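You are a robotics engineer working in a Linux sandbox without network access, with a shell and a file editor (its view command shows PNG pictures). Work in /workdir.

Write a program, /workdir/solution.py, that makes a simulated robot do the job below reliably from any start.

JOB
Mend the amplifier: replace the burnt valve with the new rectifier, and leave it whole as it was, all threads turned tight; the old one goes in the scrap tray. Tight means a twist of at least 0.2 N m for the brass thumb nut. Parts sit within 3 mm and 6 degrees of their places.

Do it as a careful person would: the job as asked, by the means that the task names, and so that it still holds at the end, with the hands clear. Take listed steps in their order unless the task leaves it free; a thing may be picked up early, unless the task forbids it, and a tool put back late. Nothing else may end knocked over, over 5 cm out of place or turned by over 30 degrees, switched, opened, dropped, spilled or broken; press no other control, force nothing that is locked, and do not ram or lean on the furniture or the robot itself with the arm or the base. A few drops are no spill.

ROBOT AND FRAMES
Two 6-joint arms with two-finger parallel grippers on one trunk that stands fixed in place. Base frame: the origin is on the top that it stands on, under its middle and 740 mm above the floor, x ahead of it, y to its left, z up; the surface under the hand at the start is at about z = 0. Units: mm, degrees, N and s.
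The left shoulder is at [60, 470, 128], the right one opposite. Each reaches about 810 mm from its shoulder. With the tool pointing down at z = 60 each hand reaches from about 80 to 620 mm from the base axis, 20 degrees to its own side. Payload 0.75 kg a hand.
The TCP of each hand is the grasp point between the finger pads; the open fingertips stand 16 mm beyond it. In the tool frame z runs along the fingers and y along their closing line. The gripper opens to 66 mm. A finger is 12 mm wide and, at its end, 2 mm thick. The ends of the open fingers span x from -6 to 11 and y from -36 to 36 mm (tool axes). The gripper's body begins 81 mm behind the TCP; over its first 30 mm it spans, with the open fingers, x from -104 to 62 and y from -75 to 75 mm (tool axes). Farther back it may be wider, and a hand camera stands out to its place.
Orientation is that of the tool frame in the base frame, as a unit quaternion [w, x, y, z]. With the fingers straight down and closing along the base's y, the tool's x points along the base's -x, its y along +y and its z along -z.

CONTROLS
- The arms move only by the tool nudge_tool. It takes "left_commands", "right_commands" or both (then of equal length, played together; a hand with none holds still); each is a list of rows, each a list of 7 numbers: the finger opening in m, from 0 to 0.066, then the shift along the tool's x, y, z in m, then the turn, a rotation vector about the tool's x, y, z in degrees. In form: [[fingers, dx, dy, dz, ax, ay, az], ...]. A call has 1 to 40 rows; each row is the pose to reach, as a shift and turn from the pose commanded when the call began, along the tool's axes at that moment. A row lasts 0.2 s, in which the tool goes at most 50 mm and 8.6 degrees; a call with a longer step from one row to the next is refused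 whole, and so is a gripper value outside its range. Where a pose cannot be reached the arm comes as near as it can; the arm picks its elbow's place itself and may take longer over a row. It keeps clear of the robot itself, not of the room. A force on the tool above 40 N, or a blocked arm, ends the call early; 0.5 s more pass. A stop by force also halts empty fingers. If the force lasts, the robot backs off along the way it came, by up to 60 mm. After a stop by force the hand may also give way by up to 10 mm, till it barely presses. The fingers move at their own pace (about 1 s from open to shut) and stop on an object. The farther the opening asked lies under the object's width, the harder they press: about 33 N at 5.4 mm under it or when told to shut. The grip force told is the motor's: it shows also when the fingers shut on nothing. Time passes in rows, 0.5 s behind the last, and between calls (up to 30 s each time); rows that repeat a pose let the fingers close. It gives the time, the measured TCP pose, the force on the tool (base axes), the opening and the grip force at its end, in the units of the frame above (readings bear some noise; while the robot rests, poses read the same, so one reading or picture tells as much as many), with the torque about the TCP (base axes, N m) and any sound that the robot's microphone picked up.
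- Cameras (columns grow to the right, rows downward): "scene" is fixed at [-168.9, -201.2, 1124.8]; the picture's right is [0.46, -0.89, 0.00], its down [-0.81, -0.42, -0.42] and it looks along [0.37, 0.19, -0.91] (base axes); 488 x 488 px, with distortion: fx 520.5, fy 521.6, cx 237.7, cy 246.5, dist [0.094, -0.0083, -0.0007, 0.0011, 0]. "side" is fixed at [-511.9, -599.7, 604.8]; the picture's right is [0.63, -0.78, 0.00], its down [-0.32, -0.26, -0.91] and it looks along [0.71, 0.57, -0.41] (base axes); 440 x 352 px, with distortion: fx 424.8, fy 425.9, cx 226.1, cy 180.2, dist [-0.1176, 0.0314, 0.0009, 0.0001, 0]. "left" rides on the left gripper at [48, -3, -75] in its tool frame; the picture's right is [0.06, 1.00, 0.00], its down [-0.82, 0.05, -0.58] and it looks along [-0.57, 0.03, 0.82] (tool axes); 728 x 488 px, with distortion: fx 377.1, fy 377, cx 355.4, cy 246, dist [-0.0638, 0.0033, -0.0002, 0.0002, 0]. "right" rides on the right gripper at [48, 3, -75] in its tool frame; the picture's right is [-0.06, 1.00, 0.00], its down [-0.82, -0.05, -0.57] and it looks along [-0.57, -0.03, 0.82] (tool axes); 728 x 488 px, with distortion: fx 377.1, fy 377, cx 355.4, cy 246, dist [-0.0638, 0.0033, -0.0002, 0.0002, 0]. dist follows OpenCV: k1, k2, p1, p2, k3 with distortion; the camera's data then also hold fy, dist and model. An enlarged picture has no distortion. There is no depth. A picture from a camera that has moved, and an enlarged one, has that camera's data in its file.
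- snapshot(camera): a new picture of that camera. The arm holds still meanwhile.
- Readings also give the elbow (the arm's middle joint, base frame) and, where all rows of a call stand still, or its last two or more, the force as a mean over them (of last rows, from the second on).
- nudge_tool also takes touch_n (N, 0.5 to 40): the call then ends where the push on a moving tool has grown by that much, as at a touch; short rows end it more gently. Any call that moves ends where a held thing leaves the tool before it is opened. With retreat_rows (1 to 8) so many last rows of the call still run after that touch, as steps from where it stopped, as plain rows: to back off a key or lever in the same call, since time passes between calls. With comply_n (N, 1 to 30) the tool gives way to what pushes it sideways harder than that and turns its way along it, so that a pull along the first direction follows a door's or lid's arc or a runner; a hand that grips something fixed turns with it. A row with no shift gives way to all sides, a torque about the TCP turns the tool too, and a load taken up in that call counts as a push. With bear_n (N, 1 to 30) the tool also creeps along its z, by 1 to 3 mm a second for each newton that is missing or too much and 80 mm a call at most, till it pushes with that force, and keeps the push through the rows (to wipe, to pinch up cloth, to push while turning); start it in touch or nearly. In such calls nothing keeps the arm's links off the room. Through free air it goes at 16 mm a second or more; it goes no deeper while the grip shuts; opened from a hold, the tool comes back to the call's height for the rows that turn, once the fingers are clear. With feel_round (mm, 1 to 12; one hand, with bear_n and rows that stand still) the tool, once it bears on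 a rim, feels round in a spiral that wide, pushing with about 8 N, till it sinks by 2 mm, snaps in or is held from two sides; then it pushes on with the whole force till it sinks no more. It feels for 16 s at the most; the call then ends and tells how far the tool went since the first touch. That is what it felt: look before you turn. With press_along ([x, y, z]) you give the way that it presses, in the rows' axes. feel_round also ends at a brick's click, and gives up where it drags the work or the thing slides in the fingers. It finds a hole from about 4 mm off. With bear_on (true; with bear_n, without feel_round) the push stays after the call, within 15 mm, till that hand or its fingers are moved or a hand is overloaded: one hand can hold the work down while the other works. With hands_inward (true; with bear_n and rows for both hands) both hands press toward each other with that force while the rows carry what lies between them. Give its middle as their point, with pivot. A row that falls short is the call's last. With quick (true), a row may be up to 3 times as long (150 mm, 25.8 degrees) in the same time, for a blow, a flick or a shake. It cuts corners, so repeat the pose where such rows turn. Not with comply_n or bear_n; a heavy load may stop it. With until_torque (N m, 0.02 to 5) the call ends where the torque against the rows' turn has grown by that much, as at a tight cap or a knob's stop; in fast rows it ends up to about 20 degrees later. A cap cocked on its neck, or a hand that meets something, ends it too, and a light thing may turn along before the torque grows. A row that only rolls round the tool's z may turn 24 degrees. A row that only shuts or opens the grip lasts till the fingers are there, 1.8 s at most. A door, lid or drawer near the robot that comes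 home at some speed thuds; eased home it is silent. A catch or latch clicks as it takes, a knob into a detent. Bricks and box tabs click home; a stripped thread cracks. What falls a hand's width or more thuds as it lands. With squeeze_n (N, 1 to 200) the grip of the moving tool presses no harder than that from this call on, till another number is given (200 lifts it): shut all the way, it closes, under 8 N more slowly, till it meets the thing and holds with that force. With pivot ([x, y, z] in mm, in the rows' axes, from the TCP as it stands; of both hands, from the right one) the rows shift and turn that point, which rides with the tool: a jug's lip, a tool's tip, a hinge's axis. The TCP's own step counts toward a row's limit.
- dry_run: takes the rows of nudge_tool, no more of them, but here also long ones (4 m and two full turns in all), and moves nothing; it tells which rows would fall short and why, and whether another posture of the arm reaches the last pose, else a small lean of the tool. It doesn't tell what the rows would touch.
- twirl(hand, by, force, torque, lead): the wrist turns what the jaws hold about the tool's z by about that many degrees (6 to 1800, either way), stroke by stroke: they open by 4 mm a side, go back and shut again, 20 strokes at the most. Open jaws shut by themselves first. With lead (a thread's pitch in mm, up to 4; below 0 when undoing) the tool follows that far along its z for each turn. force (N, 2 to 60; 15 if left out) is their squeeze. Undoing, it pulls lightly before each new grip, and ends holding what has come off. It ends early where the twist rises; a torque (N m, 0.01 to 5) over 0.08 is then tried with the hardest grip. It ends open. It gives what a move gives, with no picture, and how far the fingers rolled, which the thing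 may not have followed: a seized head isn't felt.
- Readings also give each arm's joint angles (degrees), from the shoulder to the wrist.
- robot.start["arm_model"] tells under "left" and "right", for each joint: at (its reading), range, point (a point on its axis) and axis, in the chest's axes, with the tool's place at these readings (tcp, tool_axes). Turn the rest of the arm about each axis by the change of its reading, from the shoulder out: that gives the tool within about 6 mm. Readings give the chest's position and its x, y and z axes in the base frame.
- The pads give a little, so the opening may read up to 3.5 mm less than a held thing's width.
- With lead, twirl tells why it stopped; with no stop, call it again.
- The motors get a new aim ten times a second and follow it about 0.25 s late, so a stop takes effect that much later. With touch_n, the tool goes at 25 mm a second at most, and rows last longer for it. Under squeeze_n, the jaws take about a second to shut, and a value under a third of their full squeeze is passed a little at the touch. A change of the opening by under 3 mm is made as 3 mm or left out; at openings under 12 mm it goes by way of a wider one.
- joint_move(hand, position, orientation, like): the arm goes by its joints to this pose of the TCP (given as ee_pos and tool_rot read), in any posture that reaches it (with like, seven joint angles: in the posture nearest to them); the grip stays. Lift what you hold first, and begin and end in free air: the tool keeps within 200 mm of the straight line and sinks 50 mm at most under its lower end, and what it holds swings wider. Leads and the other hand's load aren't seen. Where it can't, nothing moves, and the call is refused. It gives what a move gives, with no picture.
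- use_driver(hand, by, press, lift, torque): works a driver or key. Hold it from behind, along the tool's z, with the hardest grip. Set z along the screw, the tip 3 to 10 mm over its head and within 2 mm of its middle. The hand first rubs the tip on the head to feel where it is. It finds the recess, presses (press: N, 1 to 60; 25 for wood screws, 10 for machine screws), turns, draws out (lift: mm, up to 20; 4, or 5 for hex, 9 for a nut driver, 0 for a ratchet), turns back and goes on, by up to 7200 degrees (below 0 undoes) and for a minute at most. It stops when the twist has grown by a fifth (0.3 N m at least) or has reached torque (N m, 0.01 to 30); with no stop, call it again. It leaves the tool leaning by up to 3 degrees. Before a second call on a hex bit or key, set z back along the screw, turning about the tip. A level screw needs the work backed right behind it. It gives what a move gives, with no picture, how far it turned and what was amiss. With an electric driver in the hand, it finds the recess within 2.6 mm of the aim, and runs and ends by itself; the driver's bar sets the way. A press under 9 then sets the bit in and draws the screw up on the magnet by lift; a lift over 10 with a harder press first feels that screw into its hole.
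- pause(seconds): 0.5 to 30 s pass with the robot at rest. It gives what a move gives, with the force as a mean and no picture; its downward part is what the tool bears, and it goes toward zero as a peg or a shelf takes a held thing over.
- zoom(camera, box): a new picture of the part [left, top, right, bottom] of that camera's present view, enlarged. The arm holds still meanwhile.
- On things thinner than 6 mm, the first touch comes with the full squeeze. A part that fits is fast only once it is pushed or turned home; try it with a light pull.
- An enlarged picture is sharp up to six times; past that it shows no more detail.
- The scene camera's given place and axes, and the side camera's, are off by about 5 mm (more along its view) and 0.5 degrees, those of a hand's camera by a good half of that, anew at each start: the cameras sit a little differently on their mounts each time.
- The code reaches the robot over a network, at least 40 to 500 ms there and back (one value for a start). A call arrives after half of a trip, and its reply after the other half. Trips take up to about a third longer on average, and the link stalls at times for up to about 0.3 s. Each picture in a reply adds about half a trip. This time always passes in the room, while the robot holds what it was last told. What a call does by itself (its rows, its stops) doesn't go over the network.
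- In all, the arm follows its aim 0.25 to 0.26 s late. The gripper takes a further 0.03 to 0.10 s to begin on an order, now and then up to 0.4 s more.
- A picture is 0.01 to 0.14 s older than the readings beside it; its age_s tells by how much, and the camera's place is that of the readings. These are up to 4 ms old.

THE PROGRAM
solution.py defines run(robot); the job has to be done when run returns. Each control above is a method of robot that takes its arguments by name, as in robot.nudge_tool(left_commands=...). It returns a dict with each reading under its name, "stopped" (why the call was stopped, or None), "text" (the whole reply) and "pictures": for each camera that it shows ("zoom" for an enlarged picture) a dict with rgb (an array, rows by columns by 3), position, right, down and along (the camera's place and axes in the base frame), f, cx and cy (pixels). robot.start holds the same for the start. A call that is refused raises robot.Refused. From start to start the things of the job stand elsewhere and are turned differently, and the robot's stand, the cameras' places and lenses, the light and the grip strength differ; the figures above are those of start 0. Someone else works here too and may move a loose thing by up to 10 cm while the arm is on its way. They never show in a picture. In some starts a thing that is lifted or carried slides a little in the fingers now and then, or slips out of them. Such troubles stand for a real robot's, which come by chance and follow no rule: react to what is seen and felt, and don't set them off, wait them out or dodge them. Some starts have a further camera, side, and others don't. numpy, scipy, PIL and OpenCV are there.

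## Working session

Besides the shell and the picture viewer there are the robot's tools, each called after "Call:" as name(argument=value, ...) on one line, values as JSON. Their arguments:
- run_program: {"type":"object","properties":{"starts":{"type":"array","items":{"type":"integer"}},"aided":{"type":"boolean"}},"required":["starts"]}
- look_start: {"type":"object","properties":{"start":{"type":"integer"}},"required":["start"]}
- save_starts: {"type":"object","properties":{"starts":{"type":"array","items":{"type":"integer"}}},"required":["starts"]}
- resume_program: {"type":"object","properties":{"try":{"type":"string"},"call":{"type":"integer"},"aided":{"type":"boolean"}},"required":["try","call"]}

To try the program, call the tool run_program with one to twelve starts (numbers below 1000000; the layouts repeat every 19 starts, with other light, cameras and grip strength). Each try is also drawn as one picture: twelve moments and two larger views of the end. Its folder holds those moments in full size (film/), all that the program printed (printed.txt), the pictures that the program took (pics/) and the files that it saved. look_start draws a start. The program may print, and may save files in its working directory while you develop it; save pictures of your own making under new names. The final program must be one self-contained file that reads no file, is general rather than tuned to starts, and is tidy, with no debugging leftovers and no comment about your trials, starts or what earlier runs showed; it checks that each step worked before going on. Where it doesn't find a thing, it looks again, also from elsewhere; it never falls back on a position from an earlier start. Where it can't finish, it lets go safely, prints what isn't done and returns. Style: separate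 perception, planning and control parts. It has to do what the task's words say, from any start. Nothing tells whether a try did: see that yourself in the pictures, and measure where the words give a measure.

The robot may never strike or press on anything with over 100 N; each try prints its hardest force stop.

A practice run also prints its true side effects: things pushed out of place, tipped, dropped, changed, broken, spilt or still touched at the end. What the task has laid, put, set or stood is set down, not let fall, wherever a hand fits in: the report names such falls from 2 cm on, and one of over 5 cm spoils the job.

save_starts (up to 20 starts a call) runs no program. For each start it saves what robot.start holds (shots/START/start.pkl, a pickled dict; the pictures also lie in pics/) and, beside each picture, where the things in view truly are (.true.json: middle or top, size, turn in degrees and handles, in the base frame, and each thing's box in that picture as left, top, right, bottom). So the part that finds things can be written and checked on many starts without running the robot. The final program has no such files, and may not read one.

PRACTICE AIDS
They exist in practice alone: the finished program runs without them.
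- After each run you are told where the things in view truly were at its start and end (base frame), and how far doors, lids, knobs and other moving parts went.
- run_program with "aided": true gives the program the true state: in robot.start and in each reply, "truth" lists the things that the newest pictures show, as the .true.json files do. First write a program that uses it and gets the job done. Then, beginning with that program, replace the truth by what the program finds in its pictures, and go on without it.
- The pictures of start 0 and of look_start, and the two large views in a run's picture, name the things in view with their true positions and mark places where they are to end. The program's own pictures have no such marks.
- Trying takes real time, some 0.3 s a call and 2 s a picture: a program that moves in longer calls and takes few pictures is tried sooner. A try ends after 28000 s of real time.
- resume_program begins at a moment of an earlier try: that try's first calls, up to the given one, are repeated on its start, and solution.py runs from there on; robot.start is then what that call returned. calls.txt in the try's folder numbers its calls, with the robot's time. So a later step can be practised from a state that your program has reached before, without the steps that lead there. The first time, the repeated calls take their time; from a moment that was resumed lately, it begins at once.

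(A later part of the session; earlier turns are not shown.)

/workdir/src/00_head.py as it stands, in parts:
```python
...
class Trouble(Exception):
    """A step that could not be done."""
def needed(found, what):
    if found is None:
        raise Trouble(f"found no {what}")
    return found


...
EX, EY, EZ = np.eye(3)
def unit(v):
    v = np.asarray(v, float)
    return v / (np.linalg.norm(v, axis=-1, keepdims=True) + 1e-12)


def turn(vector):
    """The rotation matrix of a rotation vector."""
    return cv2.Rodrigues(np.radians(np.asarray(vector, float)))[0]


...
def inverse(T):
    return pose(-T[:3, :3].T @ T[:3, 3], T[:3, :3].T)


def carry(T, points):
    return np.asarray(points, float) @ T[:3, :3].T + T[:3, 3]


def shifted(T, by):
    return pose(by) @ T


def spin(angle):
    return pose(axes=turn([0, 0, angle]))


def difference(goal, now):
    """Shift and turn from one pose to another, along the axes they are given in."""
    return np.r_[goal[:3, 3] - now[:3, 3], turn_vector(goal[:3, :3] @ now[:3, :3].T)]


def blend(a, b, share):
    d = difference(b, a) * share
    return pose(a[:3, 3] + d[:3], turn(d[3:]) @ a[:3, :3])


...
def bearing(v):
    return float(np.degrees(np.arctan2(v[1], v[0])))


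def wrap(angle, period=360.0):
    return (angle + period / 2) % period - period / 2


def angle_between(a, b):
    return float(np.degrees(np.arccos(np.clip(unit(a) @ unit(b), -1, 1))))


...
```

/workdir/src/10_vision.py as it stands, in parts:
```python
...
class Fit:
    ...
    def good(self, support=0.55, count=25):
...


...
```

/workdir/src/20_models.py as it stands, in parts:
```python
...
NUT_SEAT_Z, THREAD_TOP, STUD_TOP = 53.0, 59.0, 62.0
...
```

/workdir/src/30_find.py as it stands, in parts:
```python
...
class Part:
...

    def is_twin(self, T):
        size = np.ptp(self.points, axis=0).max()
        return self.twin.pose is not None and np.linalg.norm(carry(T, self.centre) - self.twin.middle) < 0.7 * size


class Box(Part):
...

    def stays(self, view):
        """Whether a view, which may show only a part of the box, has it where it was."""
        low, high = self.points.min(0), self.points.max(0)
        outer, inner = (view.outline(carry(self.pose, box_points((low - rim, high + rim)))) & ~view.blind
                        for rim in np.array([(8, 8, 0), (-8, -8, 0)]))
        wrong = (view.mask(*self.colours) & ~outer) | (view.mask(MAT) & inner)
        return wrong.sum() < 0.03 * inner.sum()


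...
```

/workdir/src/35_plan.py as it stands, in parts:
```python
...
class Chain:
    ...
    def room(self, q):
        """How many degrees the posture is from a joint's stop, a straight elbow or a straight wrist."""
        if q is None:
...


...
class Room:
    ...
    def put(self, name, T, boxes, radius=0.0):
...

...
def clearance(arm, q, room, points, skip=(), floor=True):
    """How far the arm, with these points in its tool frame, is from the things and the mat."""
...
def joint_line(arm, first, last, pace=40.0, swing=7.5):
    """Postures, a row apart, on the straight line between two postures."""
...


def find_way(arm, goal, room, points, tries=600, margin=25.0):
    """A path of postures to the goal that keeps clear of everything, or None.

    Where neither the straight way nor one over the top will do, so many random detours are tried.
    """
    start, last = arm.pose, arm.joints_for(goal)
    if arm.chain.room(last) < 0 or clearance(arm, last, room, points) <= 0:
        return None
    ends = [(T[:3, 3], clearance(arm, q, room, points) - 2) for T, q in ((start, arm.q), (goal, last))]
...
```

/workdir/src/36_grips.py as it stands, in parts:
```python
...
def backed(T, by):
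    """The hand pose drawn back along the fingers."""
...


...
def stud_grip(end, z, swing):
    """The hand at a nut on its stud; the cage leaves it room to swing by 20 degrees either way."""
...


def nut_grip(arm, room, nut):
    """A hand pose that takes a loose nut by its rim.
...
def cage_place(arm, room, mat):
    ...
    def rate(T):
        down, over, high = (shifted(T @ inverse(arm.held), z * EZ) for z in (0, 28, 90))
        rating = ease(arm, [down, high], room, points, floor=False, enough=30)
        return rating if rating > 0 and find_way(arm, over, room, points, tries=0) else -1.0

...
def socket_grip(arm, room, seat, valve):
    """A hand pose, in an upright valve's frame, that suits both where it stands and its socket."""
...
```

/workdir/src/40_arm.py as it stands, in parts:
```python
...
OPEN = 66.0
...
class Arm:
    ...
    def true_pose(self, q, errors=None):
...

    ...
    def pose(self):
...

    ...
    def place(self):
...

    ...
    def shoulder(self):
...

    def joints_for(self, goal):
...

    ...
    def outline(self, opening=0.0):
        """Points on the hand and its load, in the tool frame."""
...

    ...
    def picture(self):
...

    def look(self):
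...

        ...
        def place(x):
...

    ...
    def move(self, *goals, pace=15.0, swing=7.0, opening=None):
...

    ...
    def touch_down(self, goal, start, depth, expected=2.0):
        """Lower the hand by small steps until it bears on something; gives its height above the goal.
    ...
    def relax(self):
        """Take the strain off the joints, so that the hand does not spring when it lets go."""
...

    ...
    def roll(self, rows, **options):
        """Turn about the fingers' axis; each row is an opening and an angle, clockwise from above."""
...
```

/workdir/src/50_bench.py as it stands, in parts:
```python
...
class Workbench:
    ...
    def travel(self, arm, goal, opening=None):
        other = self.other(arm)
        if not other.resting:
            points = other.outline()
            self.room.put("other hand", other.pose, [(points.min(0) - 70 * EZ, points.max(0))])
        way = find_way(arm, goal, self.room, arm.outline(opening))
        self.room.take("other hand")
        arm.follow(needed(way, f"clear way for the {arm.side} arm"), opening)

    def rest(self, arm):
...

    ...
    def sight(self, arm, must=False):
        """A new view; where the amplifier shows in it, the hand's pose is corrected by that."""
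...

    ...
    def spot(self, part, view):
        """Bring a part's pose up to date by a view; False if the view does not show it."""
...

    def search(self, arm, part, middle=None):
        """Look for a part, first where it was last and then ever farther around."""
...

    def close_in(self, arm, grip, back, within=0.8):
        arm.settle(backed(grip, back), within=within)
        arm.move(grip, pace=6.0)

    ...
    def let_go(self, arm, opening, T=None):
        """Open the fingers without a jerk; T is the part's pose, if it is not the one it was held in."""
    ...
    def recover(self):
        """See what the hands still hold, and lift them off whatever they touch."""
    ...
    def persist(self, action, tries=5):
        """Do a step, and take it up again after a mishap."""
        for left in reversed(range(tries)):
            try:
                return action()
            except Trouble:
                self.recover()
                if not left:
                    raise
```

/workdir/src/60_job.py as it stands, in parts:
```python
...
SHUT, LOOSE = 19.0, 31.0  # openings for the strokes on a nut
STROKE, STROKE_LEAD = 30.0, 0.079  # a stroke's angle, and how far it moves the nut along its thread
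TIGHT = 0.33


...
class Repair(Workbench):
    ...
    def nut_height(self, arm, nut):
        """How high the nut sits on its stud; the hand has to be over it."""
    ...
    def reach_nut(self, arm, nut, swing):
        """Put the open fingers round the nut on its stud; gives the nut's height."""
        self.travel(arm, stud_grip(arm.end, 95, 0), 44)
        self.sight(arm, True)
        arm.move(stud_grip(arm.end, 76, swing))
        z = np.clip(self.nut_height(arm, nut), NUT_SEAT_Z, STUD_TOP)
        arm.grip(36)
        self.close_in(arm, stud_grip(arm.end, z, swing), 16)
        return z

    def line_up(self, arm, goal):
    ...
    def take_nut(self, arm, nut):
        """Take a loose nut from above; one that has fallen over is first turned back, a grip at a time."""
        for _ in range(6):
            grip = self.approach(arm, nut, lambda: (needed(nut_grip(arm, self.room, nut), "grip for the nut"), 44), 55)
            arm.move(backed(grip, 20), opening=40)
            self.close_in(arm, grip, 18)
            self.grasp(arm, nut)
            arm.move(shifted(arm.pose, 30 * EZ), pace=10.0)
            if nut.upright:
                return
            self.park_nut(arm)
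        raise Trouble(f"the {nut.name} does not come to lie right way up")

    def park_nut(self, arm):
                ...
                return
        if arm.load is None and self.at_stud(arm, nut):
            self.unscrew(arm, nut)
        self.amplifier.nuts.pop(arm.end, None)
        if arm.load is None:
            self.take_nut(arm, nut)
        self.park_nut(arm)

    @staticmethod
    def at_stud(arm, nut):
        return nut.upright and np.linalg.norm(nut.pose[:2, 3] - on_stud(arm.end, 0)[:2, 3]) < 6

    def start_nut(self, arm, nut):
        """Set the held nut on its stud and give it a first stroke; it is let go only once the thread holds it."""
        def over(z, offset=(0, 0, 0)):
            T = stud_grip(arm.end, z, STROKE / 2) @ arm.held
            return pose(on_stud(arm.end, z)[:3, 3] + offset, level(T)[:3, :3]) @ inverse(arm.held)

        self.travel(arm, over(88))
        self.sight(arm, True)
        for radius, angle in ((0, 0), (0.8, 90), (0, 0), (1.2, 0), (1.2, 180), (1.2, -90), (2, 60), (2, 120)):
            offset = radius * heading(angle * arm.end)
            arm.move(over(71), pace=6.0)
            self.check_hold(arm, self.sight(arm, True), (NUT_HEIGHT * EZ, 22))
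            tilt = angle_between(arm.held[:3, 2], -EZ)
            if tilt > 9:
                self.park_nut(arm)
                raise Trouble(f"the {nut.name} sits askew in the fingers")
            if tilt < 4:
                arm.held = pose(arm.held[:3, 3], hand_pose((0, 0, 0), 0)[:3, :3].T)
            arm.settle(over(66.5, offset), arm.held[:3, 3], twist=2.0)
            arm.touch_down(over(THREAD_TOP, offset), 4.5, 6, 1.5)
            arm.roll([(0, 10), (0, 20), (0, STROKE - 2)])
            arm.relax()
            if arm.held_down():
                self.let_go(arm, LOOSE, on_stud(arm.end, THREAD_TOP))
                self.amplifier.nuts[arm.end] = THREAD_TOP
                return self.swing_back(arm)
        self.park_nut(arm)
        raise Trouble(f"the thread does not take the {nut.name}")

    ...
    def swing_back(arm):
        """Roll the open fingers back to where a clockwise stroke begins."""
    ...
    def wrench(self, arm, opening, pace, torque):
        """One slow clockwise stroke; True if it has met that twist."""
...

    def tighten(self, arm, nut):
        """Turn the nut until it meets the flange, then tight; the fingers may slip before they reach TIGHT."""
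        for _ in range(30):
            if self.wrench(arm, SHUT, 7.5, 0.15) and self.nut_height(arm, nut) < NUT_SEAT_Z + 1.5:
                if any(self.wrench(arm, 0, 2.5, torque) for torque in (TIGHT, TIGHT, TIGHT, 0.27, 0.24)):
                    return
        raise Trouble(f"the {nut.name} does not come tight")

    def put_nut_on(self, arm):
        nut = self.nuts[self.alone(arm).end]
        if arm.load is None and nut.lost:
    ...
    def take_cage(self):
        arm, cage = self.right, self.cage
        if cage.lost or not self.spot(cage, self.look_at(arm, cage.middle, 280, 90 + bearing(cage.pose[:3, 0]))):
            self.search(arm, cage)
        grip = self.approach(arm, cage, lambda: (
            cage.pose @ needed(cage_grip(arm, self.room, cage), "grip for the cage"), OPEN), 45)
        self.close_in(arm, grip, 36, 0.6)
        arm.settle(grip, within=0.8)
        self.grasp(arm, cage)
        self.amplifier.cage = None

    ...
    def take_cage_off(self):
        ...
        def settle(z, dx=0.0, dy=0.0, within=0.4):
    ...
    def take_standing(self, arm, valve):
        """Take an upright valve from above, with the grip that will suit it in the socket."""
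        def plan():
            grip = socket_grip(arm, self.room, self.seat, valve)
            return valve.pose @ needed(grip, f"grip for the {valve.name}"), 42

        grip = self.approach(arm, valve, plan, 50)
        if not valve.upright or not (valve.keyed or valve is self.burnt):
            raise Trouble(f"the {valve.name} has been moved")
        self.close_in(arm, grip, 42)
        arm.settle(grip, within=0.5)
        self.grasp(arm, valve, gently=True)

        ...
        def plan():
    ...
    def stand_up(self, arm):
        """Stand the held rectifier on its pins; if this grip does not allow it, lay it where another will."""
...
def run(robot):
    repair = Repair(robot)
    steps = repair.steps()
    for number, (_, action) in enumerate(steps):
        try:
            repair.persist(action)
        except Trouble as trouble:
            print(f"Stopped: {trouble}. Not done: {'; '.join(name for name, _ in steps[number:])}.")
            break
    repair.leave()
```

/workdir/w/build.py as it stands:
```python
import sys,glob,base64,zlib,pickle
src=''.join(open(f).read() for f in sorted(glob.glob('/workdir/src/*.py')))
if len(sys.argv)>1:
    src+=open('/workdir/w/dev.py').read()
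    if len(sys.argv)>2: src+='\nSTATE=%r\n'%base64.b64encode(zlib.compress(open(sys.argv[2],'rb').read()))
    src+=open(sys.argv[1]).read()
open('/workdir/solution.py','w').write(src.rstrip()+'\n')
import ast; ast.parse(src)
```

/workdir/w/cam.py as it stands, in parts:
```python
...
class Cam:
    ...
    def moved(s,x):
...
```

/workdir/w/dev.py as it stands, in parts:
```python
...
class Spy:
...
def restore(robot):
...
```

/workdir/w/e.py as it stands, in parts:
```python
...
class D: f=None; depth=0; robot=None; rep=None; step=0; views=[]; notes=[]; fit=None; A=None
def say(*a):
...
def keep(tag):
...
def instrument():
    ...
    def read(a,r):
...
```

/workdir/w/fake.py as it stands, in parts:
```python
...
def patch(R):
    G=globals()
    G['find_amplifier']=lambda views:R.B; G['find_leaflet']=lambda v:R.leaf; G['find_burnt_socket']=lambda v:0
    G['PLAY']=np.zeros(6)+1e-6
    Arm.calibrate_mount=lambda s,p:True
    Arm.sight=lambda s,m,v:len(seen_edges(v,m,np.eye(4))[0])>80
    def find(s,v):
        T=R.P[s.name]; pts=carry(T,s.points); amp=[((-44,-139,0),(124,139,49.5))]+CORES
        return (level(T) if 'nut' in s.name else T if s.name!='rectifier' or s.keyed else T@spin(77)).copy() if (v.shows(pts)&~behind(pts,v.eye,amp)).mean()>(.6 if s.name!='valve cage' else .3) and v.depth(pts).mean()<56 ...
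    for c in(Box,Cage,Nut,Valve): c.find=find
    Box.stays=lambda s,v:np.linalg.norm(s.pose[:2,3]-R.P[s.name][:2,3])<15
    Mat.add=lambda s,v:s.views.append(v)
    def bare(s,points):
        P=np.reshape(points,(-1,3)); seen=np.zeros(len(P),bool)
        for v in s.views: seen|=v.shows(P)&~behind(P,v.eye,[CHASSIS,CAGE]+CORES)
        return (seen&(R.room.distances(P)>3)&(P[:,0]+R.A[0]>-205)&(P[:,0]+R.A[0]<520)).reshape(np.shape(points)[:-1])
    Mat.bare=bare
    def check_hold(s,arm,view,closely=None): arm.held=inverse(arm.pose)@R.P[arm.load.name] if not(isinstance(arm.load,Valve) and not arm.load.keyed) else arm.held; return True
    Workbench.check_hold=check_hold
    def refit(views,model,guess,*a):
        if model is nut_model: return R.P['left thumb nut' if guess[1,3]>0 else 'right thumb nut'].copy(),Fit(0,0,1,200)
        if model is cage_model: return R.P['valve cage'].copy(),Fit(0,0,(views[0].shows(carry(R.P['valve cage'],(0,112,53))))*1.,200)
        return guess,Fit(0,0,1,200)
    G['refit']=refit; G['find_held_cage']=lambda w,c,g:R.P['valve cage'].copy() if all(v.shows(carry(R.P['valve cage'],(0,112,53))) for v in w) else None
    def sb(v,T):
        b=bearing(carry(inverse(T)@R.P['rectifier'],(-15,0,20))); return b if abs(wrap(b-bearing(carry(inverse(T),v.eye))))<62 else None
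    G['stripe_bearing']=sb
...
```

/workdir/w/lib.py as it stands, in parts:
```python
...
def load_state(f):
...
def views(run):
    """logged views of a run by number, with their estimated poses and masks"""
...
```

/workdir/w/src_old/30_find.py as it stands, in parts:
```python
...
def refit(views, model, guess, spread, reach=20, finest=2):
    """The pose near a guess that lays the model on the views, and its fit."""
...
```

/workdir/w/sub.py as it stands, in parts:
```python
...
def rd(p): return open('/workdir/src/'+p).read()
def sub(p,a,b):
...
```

```bash
cd /workdir && ls runs/032_start69/ | grep tighten; cat > w/x3.py <<'EOF'
def experiment(s):
    arm=s.left; nut=s.nuts[1]
    def tell(tag):
        Tz,w=arm.torque[2],arm.width; arm.picture(); t=D.robot.truth['nut+1']; say('TELL',tag,'hand %.1f'%bearing(-arm.pose[:3,0]),'nut',t['yaw'],'Tz %.2f'%Tz,'w',w,'z %.1f'%arm.place[2],'F',arm.force)
    def fine(tag,way,n=14):
        arm.roll([(0,0)]*2); tell(tag+' grip')
        for k in range(n): arm.roll([(0,2*way)]*3); tell(tag)
        arm.roll([(LOOSE,0)]*2); tell(tag+' open')
    for _ in range(30):
        if s.wrench(arm,SHUT,7.5,0.15): break
    tell('seat')
    arm.roll([(LOOSE,14),(LOOSE,28)]); fine('back',-1); s.swing_back(arm)
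    fine('fwd',1); s.swing_back(arm); fine('fwd2',1); s.swing_back(arm); tell('max')
    for tq in (.33,.24,.24): r=s.wrench(arm,0,2.5,tq); tell('wrench %s %s'%(tq,r))
    s.line_up=lambda *a:None
    for z in (71,76,70.5):
        arm.move(stud_grip(1,z-20,15),pace=3.); arm.settle(stud_grip(1,z-20,15),within=.6,twist=2.)
        arm.roll([(0,0)]*2); arm.roll([(0,a) for a in np.r_[2.5:30.1:2.5,30]]); tell('deep%s'%z); arm.roll([(LOOSE,0)]*2); tell('open'); s.swing_back(arm)
    arm.roll([(LOOSE,14),(LOOSE,28)]); fine('undo',-1)
def run(robot):
    D.robot=robot=Spy(robot); D.f=open('log.txt','w'); instrument()
    first,rep=restore(robot); D.rep=rep
    D.A=np.r_[np.array(robot.truth['amplifier chassis']['centre'][:2])-[40,0],0]
    try: experiment(rep)
    except Exception: say(traceback.format_exc()); print(traceback.format_exc()[-700:])
    finally: keep('end')
EOF
cat w/e.py w/x3.py > /tmp/e2.py; python3 w/build.py /tmp/e2.py $(ls runs/032_start69/st_*tighten.pkl | tail -1)
```

```text
st_0486_tighten.pkl
st_0641_tighten.pkl
```

Call:
resume_program(try="032_start69", call=641, aided=true)

```text
start 69: the program ran to its end; ended at 1932 s after 229 calls; force stops 0; side effects: amp cage is still touched; picture: runs/033_start69/film.png
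truly, at the start (base frame, mm): valve cage middle [115.0, 60.0, 103.0], turned -90.0 degrees; output valve middle [115.0, 106.0, 99.0], turned -90.0 degrees; output valve middle [115.0, 14.0, 99.0], turned -90.0 degrees; rectifier middle [-11.0, 246.0, 14.0], turned -175.0 degrees; brass thumb nut middle [115.0, 172.0, 60.0], turned -90.0 degrees; brass thumb nut middle [115.0, -52.0, 60.0], turned -90.0 degrees; burnt valve middle [115.0, 60.0, 99.0], turned -90.0 degrees; amp scrap top [215.0, -220.0, 4.0], turned -90.0 degrees; leaflet middle [379.0, 367.0, 133.0], turned -94.0 degrees; amplifier chassis middle [155.0, 60.0, 56.0], turned -90.0 degrees; valve stand middle [185.0, 290.0, 9.0], turned -90.0 degrees; scrap tray middle [215.0, -220.0, 15.0], turned -90.0 degrees
truly, at the end (base frame, mm): valve cage middle [114.0, 61.0, 103.0], turned -90.0 degrees; output valve middle [115.0, 106.0, 99.0], turned -90.0 degrees; output valve middle [115.0, 14.0, 99.0], turned -90.0 degrees; rectifier middle [115.0, 60.0, 99.0], turned -90.0 degrees; brass thumb nut middle [115.0, 172.0, 59.0], turned 134.0 degrees; brass thumb nut middle [115.0, -52.0, 59.0], turned -37.0 degrees; burnt valve middle [216.0, -218.0, 18.0], turned -4.0 degrees; amp scrap top [215.0, -220.0, 4.0], turned -90.0 degrees; amplifier chassis middle [155.0, 60.0, 56.0], turned -90.0 degrees; valve stand middle [185.0, 290.0, 9.0], turned -90.0 degrees; leaflet middle [379.0, 367.0, 133.0], turned -94.0 degrees; valve socket carton middle [465.0, -400.0, 40.0], turned -94.0 degrees; scrap tray middle [215.0, -220.0, 15.0], turned -90.0 degrees
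```

```bash
cd /workdir && grep TELL runs/033_start69/log.txt | sed 's/.*TELL //; s/ F .*//; s/hand //; s/ z [0-9.]*$//; s/Tz //; s/nut //' | awk '{printf "%s; ", $0} NR%4==0{print ""}'
```

```text
seat -75.0 151.0 -0.06 w 30.6; back grip -102.2 150.0 0.05 w 23.1; back -101.0 150.0 -0.04 w 22.8; back -99.4 151.0 -0.18 w 22.8; 
back -97.2 151.0 -0.22 w 22.8; back -95.2 152.0 -0.23 w 22.8; back -93.4 154.0 -0.23 w 22.8; back -91.3 156.0 -0.25 w 22.8; 
back -89.0 158.0 -0.12 w 22.8; back -87.0 160.0 -0.19 w 22.8; back -85.1 162.0 -0.22 w 22.8; back -83.0 164.0 -0.15 w 22.8; 
back -81.1 166.0 -0.16 w 22.8; back -79.1 168.0 -0.15 w 22.8; back -77.0 170.0 -0.13 w 22.8; back -75.1 172.0 -0.20 w 22.8; 
back open -75.0 172.0 -0.06 w 30.6; fwd grip -74.6 172.0 -0.08 w 22.8; fwd -76.2 171.0 0.07 w 22.8; fwd -77.6 169.0 0.14 w 22.8; 
fwd -79.8 167.0 0.17 w 22.8; fwd -82.4 165.0 0.11 w 22.8; fwd -83.8 163.0 0.11 w 22.8; fwd -85.7 161.0 0.20 w 22.8; 
fwd -87.6 159.0 0.21 w 22.8; fwd -89.5 158.0 0.21 w 22.8; fwd -91.4 156.0 0.26 w 22.8; fwd -93.3 154.0 0.29 w 22.8; 
fwd -95.8 152.0 0.27 w 22.8; fwd -97.3 150.0 0.33 w 22.8; fwd -99.0 149.0 0.39 w 22.8; fwd -101.3 147.0 0.38 w 22.8; 
fwd open -102.0 147.0 0.04 w 30.6; fwd2 grip -75.4 147.0 -0.05 w 24.5; fwd2 -76.6 147.0 0.38 w 24.5; fwd2 -78.8 146.0 0.24 w 24.5; 
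fwd2 -80.5 146.0 0.28 w 24.5; fwd2 -82.3 146.0 0.27 w 24.5; fwd2 -84.7 146.0 0.15 w 24.1; fwd2 -86.8 146.0 0.15 w 23.8; 
fwd2 -89.5 146.0 0.08 w 23.5; fwd2 -90.8 146.0 0.15 w 23.5; fwd2 -92.9 146.0 0.20 w 23.1; fwd2 -94.8 146.0 0.19 w 22.8; 
fwd2 -97.1 146.0 0.17 w 22.8; fwd2 -98.4 146.0 0.20 w 22.8; fwd2 -100.6 146.0 0.18 w 22.8; fwd2 -102.5 145.0 0.30 w 22.8; 
fwd2 open -103.2 145.0 0.08 w 30.6; max -75.8 145.0 -0.06 w 30.6; wrench 0.33 False -75.9 144.0 -0.07 w 30.6; wrench 0.24 True -74.7 145.0 -0.01 w 31.3; 
wrench 0.24 True -75.5 145.0 -0.11 w 31.3; deep71 -102.1 126.0 0.36 w 24.5; open -102.2 126.0 0.04 w 31.3; deep76 -103.8 126.0 0.26 w 22.4; 
open -103.8 126.0 0.04 w 31.6; deep70.5 -103.8 126.0 0.41 w 23.5; open -103.8 126.0 0.08 w 30.6; undo grip -103.6 126.0 0.18 w 24.1; 
undo -102.8 127.0 -0.20 w 24.1; undo -101.0 128.0 -0.21 w 24.1; undo -98.8 131.0 -0.22 w 24.5; undo -97.4 132.0 -0.25 w 24.5; 
undo -95.7 134.0 -0.29 w 24.5; undo -93.9 134.0 -0.51 w 24.5; undo -91.9 134.0 -0.47 w 24.5; undo -89.9 134.0 -0.46 w 24.5; 
undo -87.8 134.0 -0.43 w 24.5; undo -85.9 134.0 -0.38 w 24.1; undo -83.9 134.0 -0.34 w 24.1; undo -81.0 134.0 -0.17 w 23.8; 
undo -79.1 134.0 -0.18 w 23.8; undo -77.1 134.0 -0.19 w 23.5; undo open -77.0 134.0 0.04 w 31.6; 
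```

```bash
cd /workdir && grep -c "heard" runs/033_start69/log.txt
cat > /tmp/ed.py <<'EOF'
exec(open('/workdir/w/sub.py').read())
# ---- strokes stay on the flats
sub('60_job.py','''TIGHT = 0.33
''','''SWING = 18.0  # so far either way, the hand may turn beside the cage
TIGHT = 0.33
''')
sub('60_job.py','''                return self.swing_back(arm)
''','''                return self.swing_to(arm, STROKE / 2)
''')
put('60_job.py','swing_back','''
    def swing_of(arm):
        return wrap(bearing(arm.pose[:3, 0]) - bearing(stud_grip(arm.end, 0, 0)[:3, 0]))

    def swing_to(self, arm, swing):
        """Roll the open fingers to where a stroke is to begin."""
        by = self.swing_of(arm) - swing
        arm.roll([(LOOSE, by / 2), (LOOSE, by)])
''',M)
put('60_job.py','wrench','''
    def wrench(self, arm, pace, torque):
        """One slow clockwise stroke; True if it has met that twist.

        The fingers slip on the nut's corners, so they are left where they will meet its flats again.
        """
        start = min(self.swing_of(arm), SWING)
        self.line_up(arm, stud_grip(arm.end, NUT_SEAT_Z, start))
        arm.grip(0)
        angle = min(start + SWING, STROKE)
        angles = np.linspace(0, angle, max(round(angle / pace), 1) + 1)
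        arm.roll([(0, a) for a in np.r_[angles[1:], angle]], until_torque=torque)
        met = bool(arm.stopped) and "torque" in arm.stopped
        if met:
            arm.relax()
        flats = self.swing_of(arm)
        arm.grip(LOOSE)
        self.swing_to(arm, flats + STROKE if flats + STROKE <= SWING else flats)
        return met
''',M)
put('60_job.py','tighten','''
    def tighten(self, arm, nut):
        """Turn the nut until it meets the flange, then tight; weak fingers may slip before they reach TIGHT."""
        self.swing_to(arm, STROKE / 2)
        for _ in range(30):
            if self.wrench(arm, 7.5, 0.15) and self.nut_height(arm, nut) < NUT_SEAT_Z + 1.5:
                if any(self.wrench(arm, 2.5, torque) for torque in (TIGHT, TIGHT, TIGHT, 0.28, 0.28, 0.24)):
                    return
        raise Trouble(f"the {nut.name} does not come tight")
''',M)

# ---- a last look before the hand goes down
sub('30_find.py','''    def is_twin(self, T):
''','''    def stays(self, view):
        """Whether a view has the part where it was."""
        T, fit = refit([view], self.model, self.pose, [3, 3, 3, 1, 1, 1], 12)
        return fit.good(0.5, 20) and np.linalg.norm((carry(T, self.centre) - self.middle)[:2]) < 3.5

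    def is_twin(self, T):
''')
put('50_bench.py','approach','''
    def approach(self, arm, part, plan, back, near):
        """Put the open fingers round a part, by way of looks from `back` and from `near` before it.

        `plan` gives a grip and an opening for the part's pose.  It is asked anew if the part has moved.
        """
        doubted = None
        for _ in range(6):
            confirmed = False
            if part.lost:
                before = part.middle
                self.search(arm, part)
                confirmed = np.linalg.norm(part.middle - before) < 6
            before, (grip, opening) = part.pose, plan()
            self.travel(arm, backed(grip, back), opening)
            if not self.spot(part, self.sight(arm)) and not confirmed:
                continue
            part.lost, planned, grip = False, grip, part.pose @ inverse(before) @ grip
            if np.linalg.norm(difference(grip, planned)) > 14:
                continue
            arm.settle(backed(grip, near), within=0.7)
            if part.stays(arm.look()) or (doubted is not None and np.linalg.norm(part.middle - doubted) < 3):
                self.close_in(arm, grip)
                return grip
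            doubted = part.middle
            arm.move(backed(grip, back))
        raise Trouble(f"the {part.name} does not stay where it was seen")
''',M)
put('50_bench.py','close_in','''
    def close_in(arm, grip):
        arm.move(grip, pace=6.0)
        if np.linalg.norm(arm.place - grip[:3, 3]) > 9:
            raise Trouble(f"something is in the way of the {arm.side} hand")
''',M)
sub('50_bench.py','    def close_in(','    @staticmethod\n    def close_in(')
sub('60_job.py','''        self.close_in(arm, stud_grip(arm.end, z, swing), 16)
''','''        arm.settle(stud_grip(arm.end, z + 16, swing), within=0.8)
        self.close_in(arm, stud_grip(arm.end, z, swing))
''')
sub('60_job.py','''            grip = self.approach(arm, nut, lambda: (needed(nut_grip(arm, self.room, nut), "grip for the nut"), 44), 55)
            arm.move(backed(grip, 20), opening=40)
            self.close_in(arm, grip, 18)
''','''            self.approach(arm, nut, lambda: (needed(nut_grip(arm, self.room, nut), "grip for the nut"), 40), 55, 20)
''')
sub('60_job.py','''"grip for the cage"), OPEN), 45)
        self.close_in(arm, grip, 36, 0.6)
''','''"grip for the cage"), OPEN), 45, 36)
''')
sub('60_job.py','''        def plan():
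            grip = socket_grip(arm, self.room, self.seat, valve)
            return valve.pose @ needed(grip, f"grip for the {valve.name}"), 42

        grip = self.approach(arm, valve, plan, 50)
        if not valve.upright or not (valve.keyed or valve is self.burnt):
            raise Trouble(f"the {valve.name} has been moved")
        self.close_in(arm, grip, 42)
        arm.settle(grip, within=0.5)
''','''        def plan():
            if not valve.upright:
                raise Trouble(f"the {valve.name} has fallen over")
            grip = socket_grip(arm, self.room, self.seat, valve)
            return valve.pose @ needed(grip, f"grip for the {valve.name}"), 42

        arm.settle(self.approach(arm, valve, plan, 50, 42), within=0.5)
        if not valve.keyed and valve is self.rectifier:
            raise Trouble("the rectifier has been moved")
''')
sub('60_job.py','''        grip = self.approach(arm, valve, plan, 50)
        self.close_in(arm, grip, 28)
''','''        self.approach(arm, valve, plan, 50, 28)
''')

# ---- ways
s=rd('35_plan.py'); a=s.index('def find_way(')
open('/workdir/src/35_plan.py','w').write(s[:a]+'''class Ways:
    """Ways for an arm, with these points in its tool frame, from where it is to a goal."""

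    def __init__(self, arm, goal, room, points):
        self.arm, self.room, self.points = arm, room, points
        self.start, self.goal = arm.pose, goal
        self.first, self.last = arm.q, arm.joints_for(goal)
        self.margin, self.ends = 25.0, None
        if arm.chain.room(self.last) >= 0 and self.gap(self.last) > 0:
            self.ends = [(self.start[:3, 3], self.gap(self.first) - 2), (goal[:3, 3], self.gap(self.last) - 2)]

    def gap(self, q):
        return clearance(self.arm, q, self.room, self.points)

    def clear(self, q):
        """Whether a posture keeps the margin; near a tight end, less will do."""
        place = self.arm.true_pose(q)[:3, 3]
        return self.gap(q) >= min([self.margin] + [gap + 0.15 * np.linalg.norm(place - end) for end, gap in self.ends])

    def through(self, stops):
        """The path through these postures, or None if it is not clear."""
        if not all(self.arm.chain.room(q) >= 0 and self.clear(q) for q in stops[1:-1]):
            return None
        path = [q for a, b in zip(stops, stops[1:]) for q in joint_line(self.arm, a, b)]
        halves = [(q + p) / 2 for q, p in zip(path, [stops[0]] + path)]
        return path if all(map(self.clear, halves[2::5] + path + halves)) else None

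    def raised(self, T, by, aside=(0, 0)):
        """The posture of the pose lifted; where that is out of reach, leaning outward as well."""
        outward = np.cross(unit((T[:3, 3] - self.arm.shoulder) * [1, 1, 0]), EZ)
        for lean in (0, 10, 20, 35):
            q = self.arm.joints_for(pose(T[:3, 3] + np.r_[aside, by], turn(outward * lean) @ T[:3, :3]))
            if self.arm.chain.room(q) >= 0:
                return q
        return None

    def detours(self):
        """The plain ways: straight, over the top, and drawn in toward the shoulder."""
        ends, highest = (self.start, self.goal), max(self.start[2, 3], self.goal[2, 3])
        yield []
        for rise in (30, 60, 100, 150, 200):
            yield [self.raised(T, rise) for T in ends]
            yield [self.raised(T, max(highest + rise - 30 - T[2, 3], 5)) for T in ends]
        inward = [(self.arm.shoulder - T[:3, 3])[:2] for T in ends]
        for radius, rise in itertools.product((330, 270, 220), (10, 60)):
            up, down = (self.raised(T, rise) for T in ends)
            a, b = (self.raised(T, highest + rise - T[2, 3], way - radius * unit(way)) for T, way in zip(ends, inward))
            yield from ([up, b], [a, down], [up, a, b], [a, b, down])

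    def plain(self):
        paths = (self.through([self.first] + vias + [self.last]) for vias in self.detours())
        return self.ends and next(filter(None, paths), None)

    def grow(self, branches, q):
        """Lengthen the nearest branch of a tree toward a posture, as far as that is clear."""
        branch = min(branches, key=lambda branch: np.linalg.norm((branch[-1] - q) * [2, 2, 2, 1, 1, 0.5]))
        line = list(itertools.takewhile(self.clear, joint_line(self.arm, branch[-1], q, 20.0, 4.0)))
        branches += [branch + [stop] for stop in line[::-5][::-1]]
        return branches[-1] if line else branch

    def winding(self, tries=400):
        """A path found by random trees that grow from both ends, or None."""
        chance, trees = np.random.default_rng(), ([[self.first]], [[self.last]])
        for k in range(tries if self.ends else 0):
            self.margin = np.interp(k, (tries / 4, tries / 2), (25.0, 12.0))
            mine, others = trees[k % 2], trees[1 - k % 2]
            around = self.arm.true_pose(mine[chance.integers(len(mine))][-1])
            T = pose(around[:3, 3], blend(self.start, self.goal, chance.random())[:3, :3]) @ spin(chance.normal() * 25)
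            q = self.raised(T, min(chance.normal(25, 60), 420 - T[2, 3]), chance.normal(size=2) * 80)
            if q is not None:
                branch = self.grow(mine, q)
                met = self.grow(others, branch[-1])
                if np.allclose(met[-1], branch[-1]):
                    return self.shortened((branch + met[-2::-1])[::1 - 2 * (k % 2)])
        return None

    def shortened(self, stops):
        """The path through these postures, less those that can be left out."""
        path, here = [], 0
        while here < len(stops) - 1:
            there = next((k for k in range(len(stops) - 1, here + 1, -1) if self.through([stops[here], stops[k]])),
                         here + 1)
            path, here = path + joint_line(self.arm, stops[here], stops[there]), there
        return path
''')
sub('36_grips.py','find_way(arm, over, room, points, tries=0)','Ways(arm, over, room, points).plain()')
sub('50_bench.py','''        way = find_way(arm, goal, self.room, arm.outline(opening))
''','''        ways = Ways(arm, goal, self.room, arm.outline(opening))
        way = ways.plain() or ways.winding()
''')
EOF
python3 /tmp/ed.py && sed -i 's/default_rng()/default_rng(self.arm.moves)/' src/35_plan.py && grep -n "swing_of" src/60_job.py | head -3 && sed -n '/@staticmethod/,+1p' src/60_job.py; ls runs/032_start67 | grep recov
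```

```text
0
214:    def swing_of(arm):
219:        by = self.swing_of(arm) - swing
246:        start = min(self.swing_of(arm), SWING)
    @staticmethod
    def at_stud(arm, nut):
    @staticmethod
    def swing_of(arm):
st_0321_recovered.pkl
st_0345_recovered.pkl
st_0355_recovered.pkl
st_0365_recovered.pkl
st_0375_recovered.pkl
```

```bash
cd /workdir && sed -i 's/default_rng(self.arm.moves)/default_rng(0)/' src/35_plan.py && cat > /tmp/t.py <<'EOF'
exec(open('/workdir/w/lib.py').read())
rep=load_state('/workdir/runs/032_start67/st_0345_recovered.pkl'); arm=rep.right; room=rep.room; pts=arm.outline()
goal=shifted(inverse(arm.held),113*EZ); T0=arm.pose
for d in ((0,0,-35),(0,0,0),(20,0,-35),(0,30,-35),(-30,60,-35),(10,60,-35)):
    arm.q=arm.joints_for(shifted(T0,d))
    if arm.q is None: print(d,'unreachable'); continue
    t=time.time(); W=Ways(arm,goal,room,pts); p=W.plain(); k='plain'
    if not p: p=W.winding(); k='wind'
    print(d,k,'%.1fs'%(time.time()-t),'gap0 %.0f'%W.gap(arm.q),'margin',W.margin,p and (len(p),round(min(map(W.gap,p))),'tilt',round(max(angle_between((arm.true_pose(q)@arm.held)[:3,2],EZ) for q in p)),'low',round(min(carry(arm.true_pose(q),pts)[:,2].min() for q in p)),[arm.true_pose(q)[:3,3].round().astype(int).tolist() for q in p[::6]]))
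EOF
OMP_NUM_THREADS=1 python3 /tmp/t.py
```

```text
(0, 0, -35) wind 2.8s gap0 25 margin 25.0 (22, 17, 'tilt', 6, 'low', 53, [[-290, -102, 145], [-213, -221, 298], [-130, -208, 358], [-36, -57, 308]])
(0, 0, 0) wind 14.7s gap0 15 margin 12.0 (33, 12, 'tilt', 4, 'low', 85, [[-299, -94, 177], [-303, -190, 317], [-125, -218, 403], [67, -275, 412], [118, -206, 382], [45, -44, 293]])
(20, 0, -35) wind 9.9s gap0 6 margin 13.559999999999999 (26, 17, 'tilt', 5, 'low', 38, [[-273, -108, 130], [-275, -310, 156], [-199, -267, 245], [-31, -217, 383], [-5, -26, 281]])
(0, 30, -35) wind 4.0s gap0 26 margin 25.0 (33, 17, 'tilt', 8, 'low', 43, [[-296, -72, 135], [-339, -252, 207], [-165, -245, 319], [-76, -268, 377], [-66, -155, 359], [-25, -36, 291]])
(-30, 60, -35) wind 11.1s gap0 26 margin 12.0 (24, 13, 'tilt', 7, 'low', 57, [[-304, -37, 150], [-239, -207, 273], [-91, -227, 250], [89, -154, 276]])
(10, 60, -35) wind 10.4s gap0 18 margin 12.65 (31, 17, 'tilt', 7, 'low', 29, [[-280, -44, 122], [-247, -176, 220], [-146, -308, 375], [-109, -313, 417], [-71, -129, 353], [0, 0, 254]])
```

```bash
cd /workdir && cat > /tmp/ed.py <<'EOF'
exec(open('/workdir/w/sub.py').read())
sub('35_plan.py','path + joint_line(self.arm, stops[here], stops[there]), there','path + joint_line(self.arm, stops[here], stops[there], 20.0, 4.0), there')
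sub('50_bench.py','''            except Trouble:
                self.recover()
                if not left:
                    raise
''','''            except (Trouble, self.robot.Refused, np.linalg.LinAlgError) as mishap:
                self.recover()
                if not left:
                    raise Trouble(str(mishap)) from mishap

    def put_down_here(self, arm):
        """Lower the load until it bears on whatever is beneath it, and let go."""
        height = carry(arm.pose, arm.outline())[:, 2].min()
        arm.touch_down(shifted(arm.pose, -height * EZ), height, 10, height)
        self.let_go(arm, OPEN)
        arm.move(shifted(arm.pose, 50 * EZ))
''')
put('60_job.py','leave','''
    def put_away(self, arm):
        if arm.load is self.cage:
            self.take_cage_off()
        elif isinstance(arm.load, Nut):
            self.park_nut(arm)
        elif arm.load is not None:
            self.stand_up(arm)

    def leave(self):
        """Put down whatever a hand still holds, and take the hands clear; tells whether they are."""
        for arm in self.arms:
            with contextlib.suppress(Trouble):
                self.persist(lambda: self.put_away(arm), 2)
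            with contextlib.suppress(Trouble):
                if arm.load is not None:
                    self.put_down_here(arm)
            with contextlib.suppress(Trouble):
                self.persist(lambda: self.rest(arm), 3)
        return all(arm.resting for arm in self.arms)
''',M)
sub('60_job.py','''    repair.leave()
''','''    if not repair.leave():
        print("Not done: take the hands clear.")
''')
EOF
python3 /tmp/ed.py; python3 w/build.py; python3 w/lint.py | grep -v "unused local"; cat > w/tp.py <<'EOF'
exec(open('/workdir/w/lib.py').read())
for run in sys.argv[1:]:
  V=views(run); print(run)
  for l in V.L:
    if l['load']=='rectifier' and l['f']>450:
        t=l['truth']; A=np.r_[np.array(t['amplifier chassis']['centre'][:2])-[40,0],0]; r=t['rectifier']; T=l['hand']@l['held']
        print(' ',l['no'],l['call'],'true',np.array(r['centre'])-A,r['yaw'],r['tilt'],'est',carry(T,47*EZ).round(1),round(bearing(T[:3,0]),1),(T[:2,2]*57.3).round(1))
EOF
OMP_NUM_THREADS=1 python3 w/tp.py 032_start68; awk '/>plug_in/{p=1} />let_go/{if(p)exit} p' runs/032_start68/log.txt | grep -B1 "=touch_down\|snap" | grep -v "^--" | tr -s ' ' | cut -c1-110;  grep -h ">touch_down" runs/032_start68/log.txt | grep " 13 -6" | tr -s ' ' | cut -c1-90
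```

```text
undefined y in top 0
undefined box in top 0
attrs never defined set()
032_start68
  43 275 true [  1.  -1. 119.] -91.0 1 est [  1.3  -1.  119.4] 0.3 [-0.1 -0.1]
  45 295 true [  0.  -1. 120.] -91.0 1 est [  0.5  -1.4 120. ] -0.1 [-0.4 -0.9]
  47 314 true [  0.  -1. 121.] -84.0 1 est [  0.3  -1.7 120.7] 6.9 [-0.3 -0.7]
  49 331 true [  1.   0. 121.] -99.0 0 est [  0.9  -0.6 121.4] -6.9 [-0.1 -0.2]
  51 351 true [  2.  -1. 122.] -91.0 1 est [  2.2  -1.  121.5] 0.1 [-0.1  0.7]
 285 839 . l [ -1.2 -0.8 134.5] z [ 0.5 -0. ] f-60.2 F [ 0.5 -3.4 8. ] Tz -0.07 w 26.6 gf 31.7 
 285 839 =touch_down -> 11.51 
 305 867 . l [ -0.9 1.2 133.3] z [ 0.3 -0.5] f-60.5 F [-0.7 -3.9 9.6] Tz 0.01 w 26.6 gf 32.2 
 305 867 =touch_down -> 10.79 
 321 889 . l [ -0.8 1.8 133.4] z [ 0.4 -1.1] f-53.1 F [-0.2 -4.2 8.4] Tz -0.11 w 26.5 gf 31.2 
 321 889 =touch_down -> 10.91 
 342 919 . l [ -0.7 1.4 133.3] z [-0. -1.5] f-67.0 F [0.3 0.9 4.3] Tz 0.05 w 26.5 gf 31.5 
 342 919 =touch_down -> 10.64 
 361 947 . l [ -0.2 1.5 133.1] z [-0.4 -0.8] f-60.2 F [-0.8 -3.2 7.1] Tz -0.04 w 26.5 gf 31.9 
 361 947 =touch_down -> 11.13 
 370 960 >strain L T([ 0.4 1.2 125.4] b119.9 z[-0.2 -0.7 -1. ]) -36
 371 962 . l [ -1.7 2. 122.1] z [ 0.8 -0.3] f-60.7 F [-2.5 -5.6 26. ] Tz 0.28 w 26.6 gf 31.7 heard: snap
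 282 835 >touch_down L T([ -0.9 0.9 123. ] b119.9 z[ 0.4 0.1 -1. ]) 13 -6 12
 302 863 >touch_down L T([ -0.7 1.1 122.5] b119.9 z[ 0.3 -0.3 -1. ]) 13 -6 12
 318 885 >touch_down L T([ -0.9 1.1 122.5] b126.9 z[ 0.4 -1. -1. ]) 13 -6 12
 338 914 >touch_down L T([ -0.6 1.5 122.6] b112.9 z[ 0.1 -1.6 -1. ]) 13 -6 12
 358 942 >touch_down L T([ 0.4 1.2 122. ] b119.9 z[-0.2 -0.7 -1. ]) 13 -6 12
```

```bash
cd /workdir && export OMP_NUM_THREADS=1; sed -i 's/^    for c in(Box,Cage,Nut,Valve): c.find=find/    Part.stays=lambda s,v:np.linalg.norm(carry(R.P[s.name],s.centre)-s.middle)<3.5\n    for c in(Box,Cage,Nut,Valve): c.find=find/' w/fake.py; (timeout 500 python3 w/fake.py 1 17 > /tmp/f1.txt 2>&1 & timeout 500 python3 w/fake.py 18 10 > /tmp/f2.txt 2>&1; wait); cat /tmp/f1.txt /tmp/f2.txt | sed 's/[0-9]:[0-9]*c[^ ]* //g' | cut -c1-400
```

```text
1 None OK [[-25.0, 212.0], [-50.0, -237.0], [-265.0, -145.0]] 9:101c/14p/203s/10cpu
17 None OK [[-175.0, 237.0], [-50.0, -237.0], [-265.0, -145.0]] 9:101c/14p/204s/8cpu
18 None OK [[-175.0, 112.0], [-50.0, -237.0], [-265.0, -145.0]] 9:101c/14p/205s/10cpu
10 None OK [[-200.0, 112.0], [-50.0, -237.0], [-265.0, -145.0]] 9:102c/14p/207s/9cpu
```

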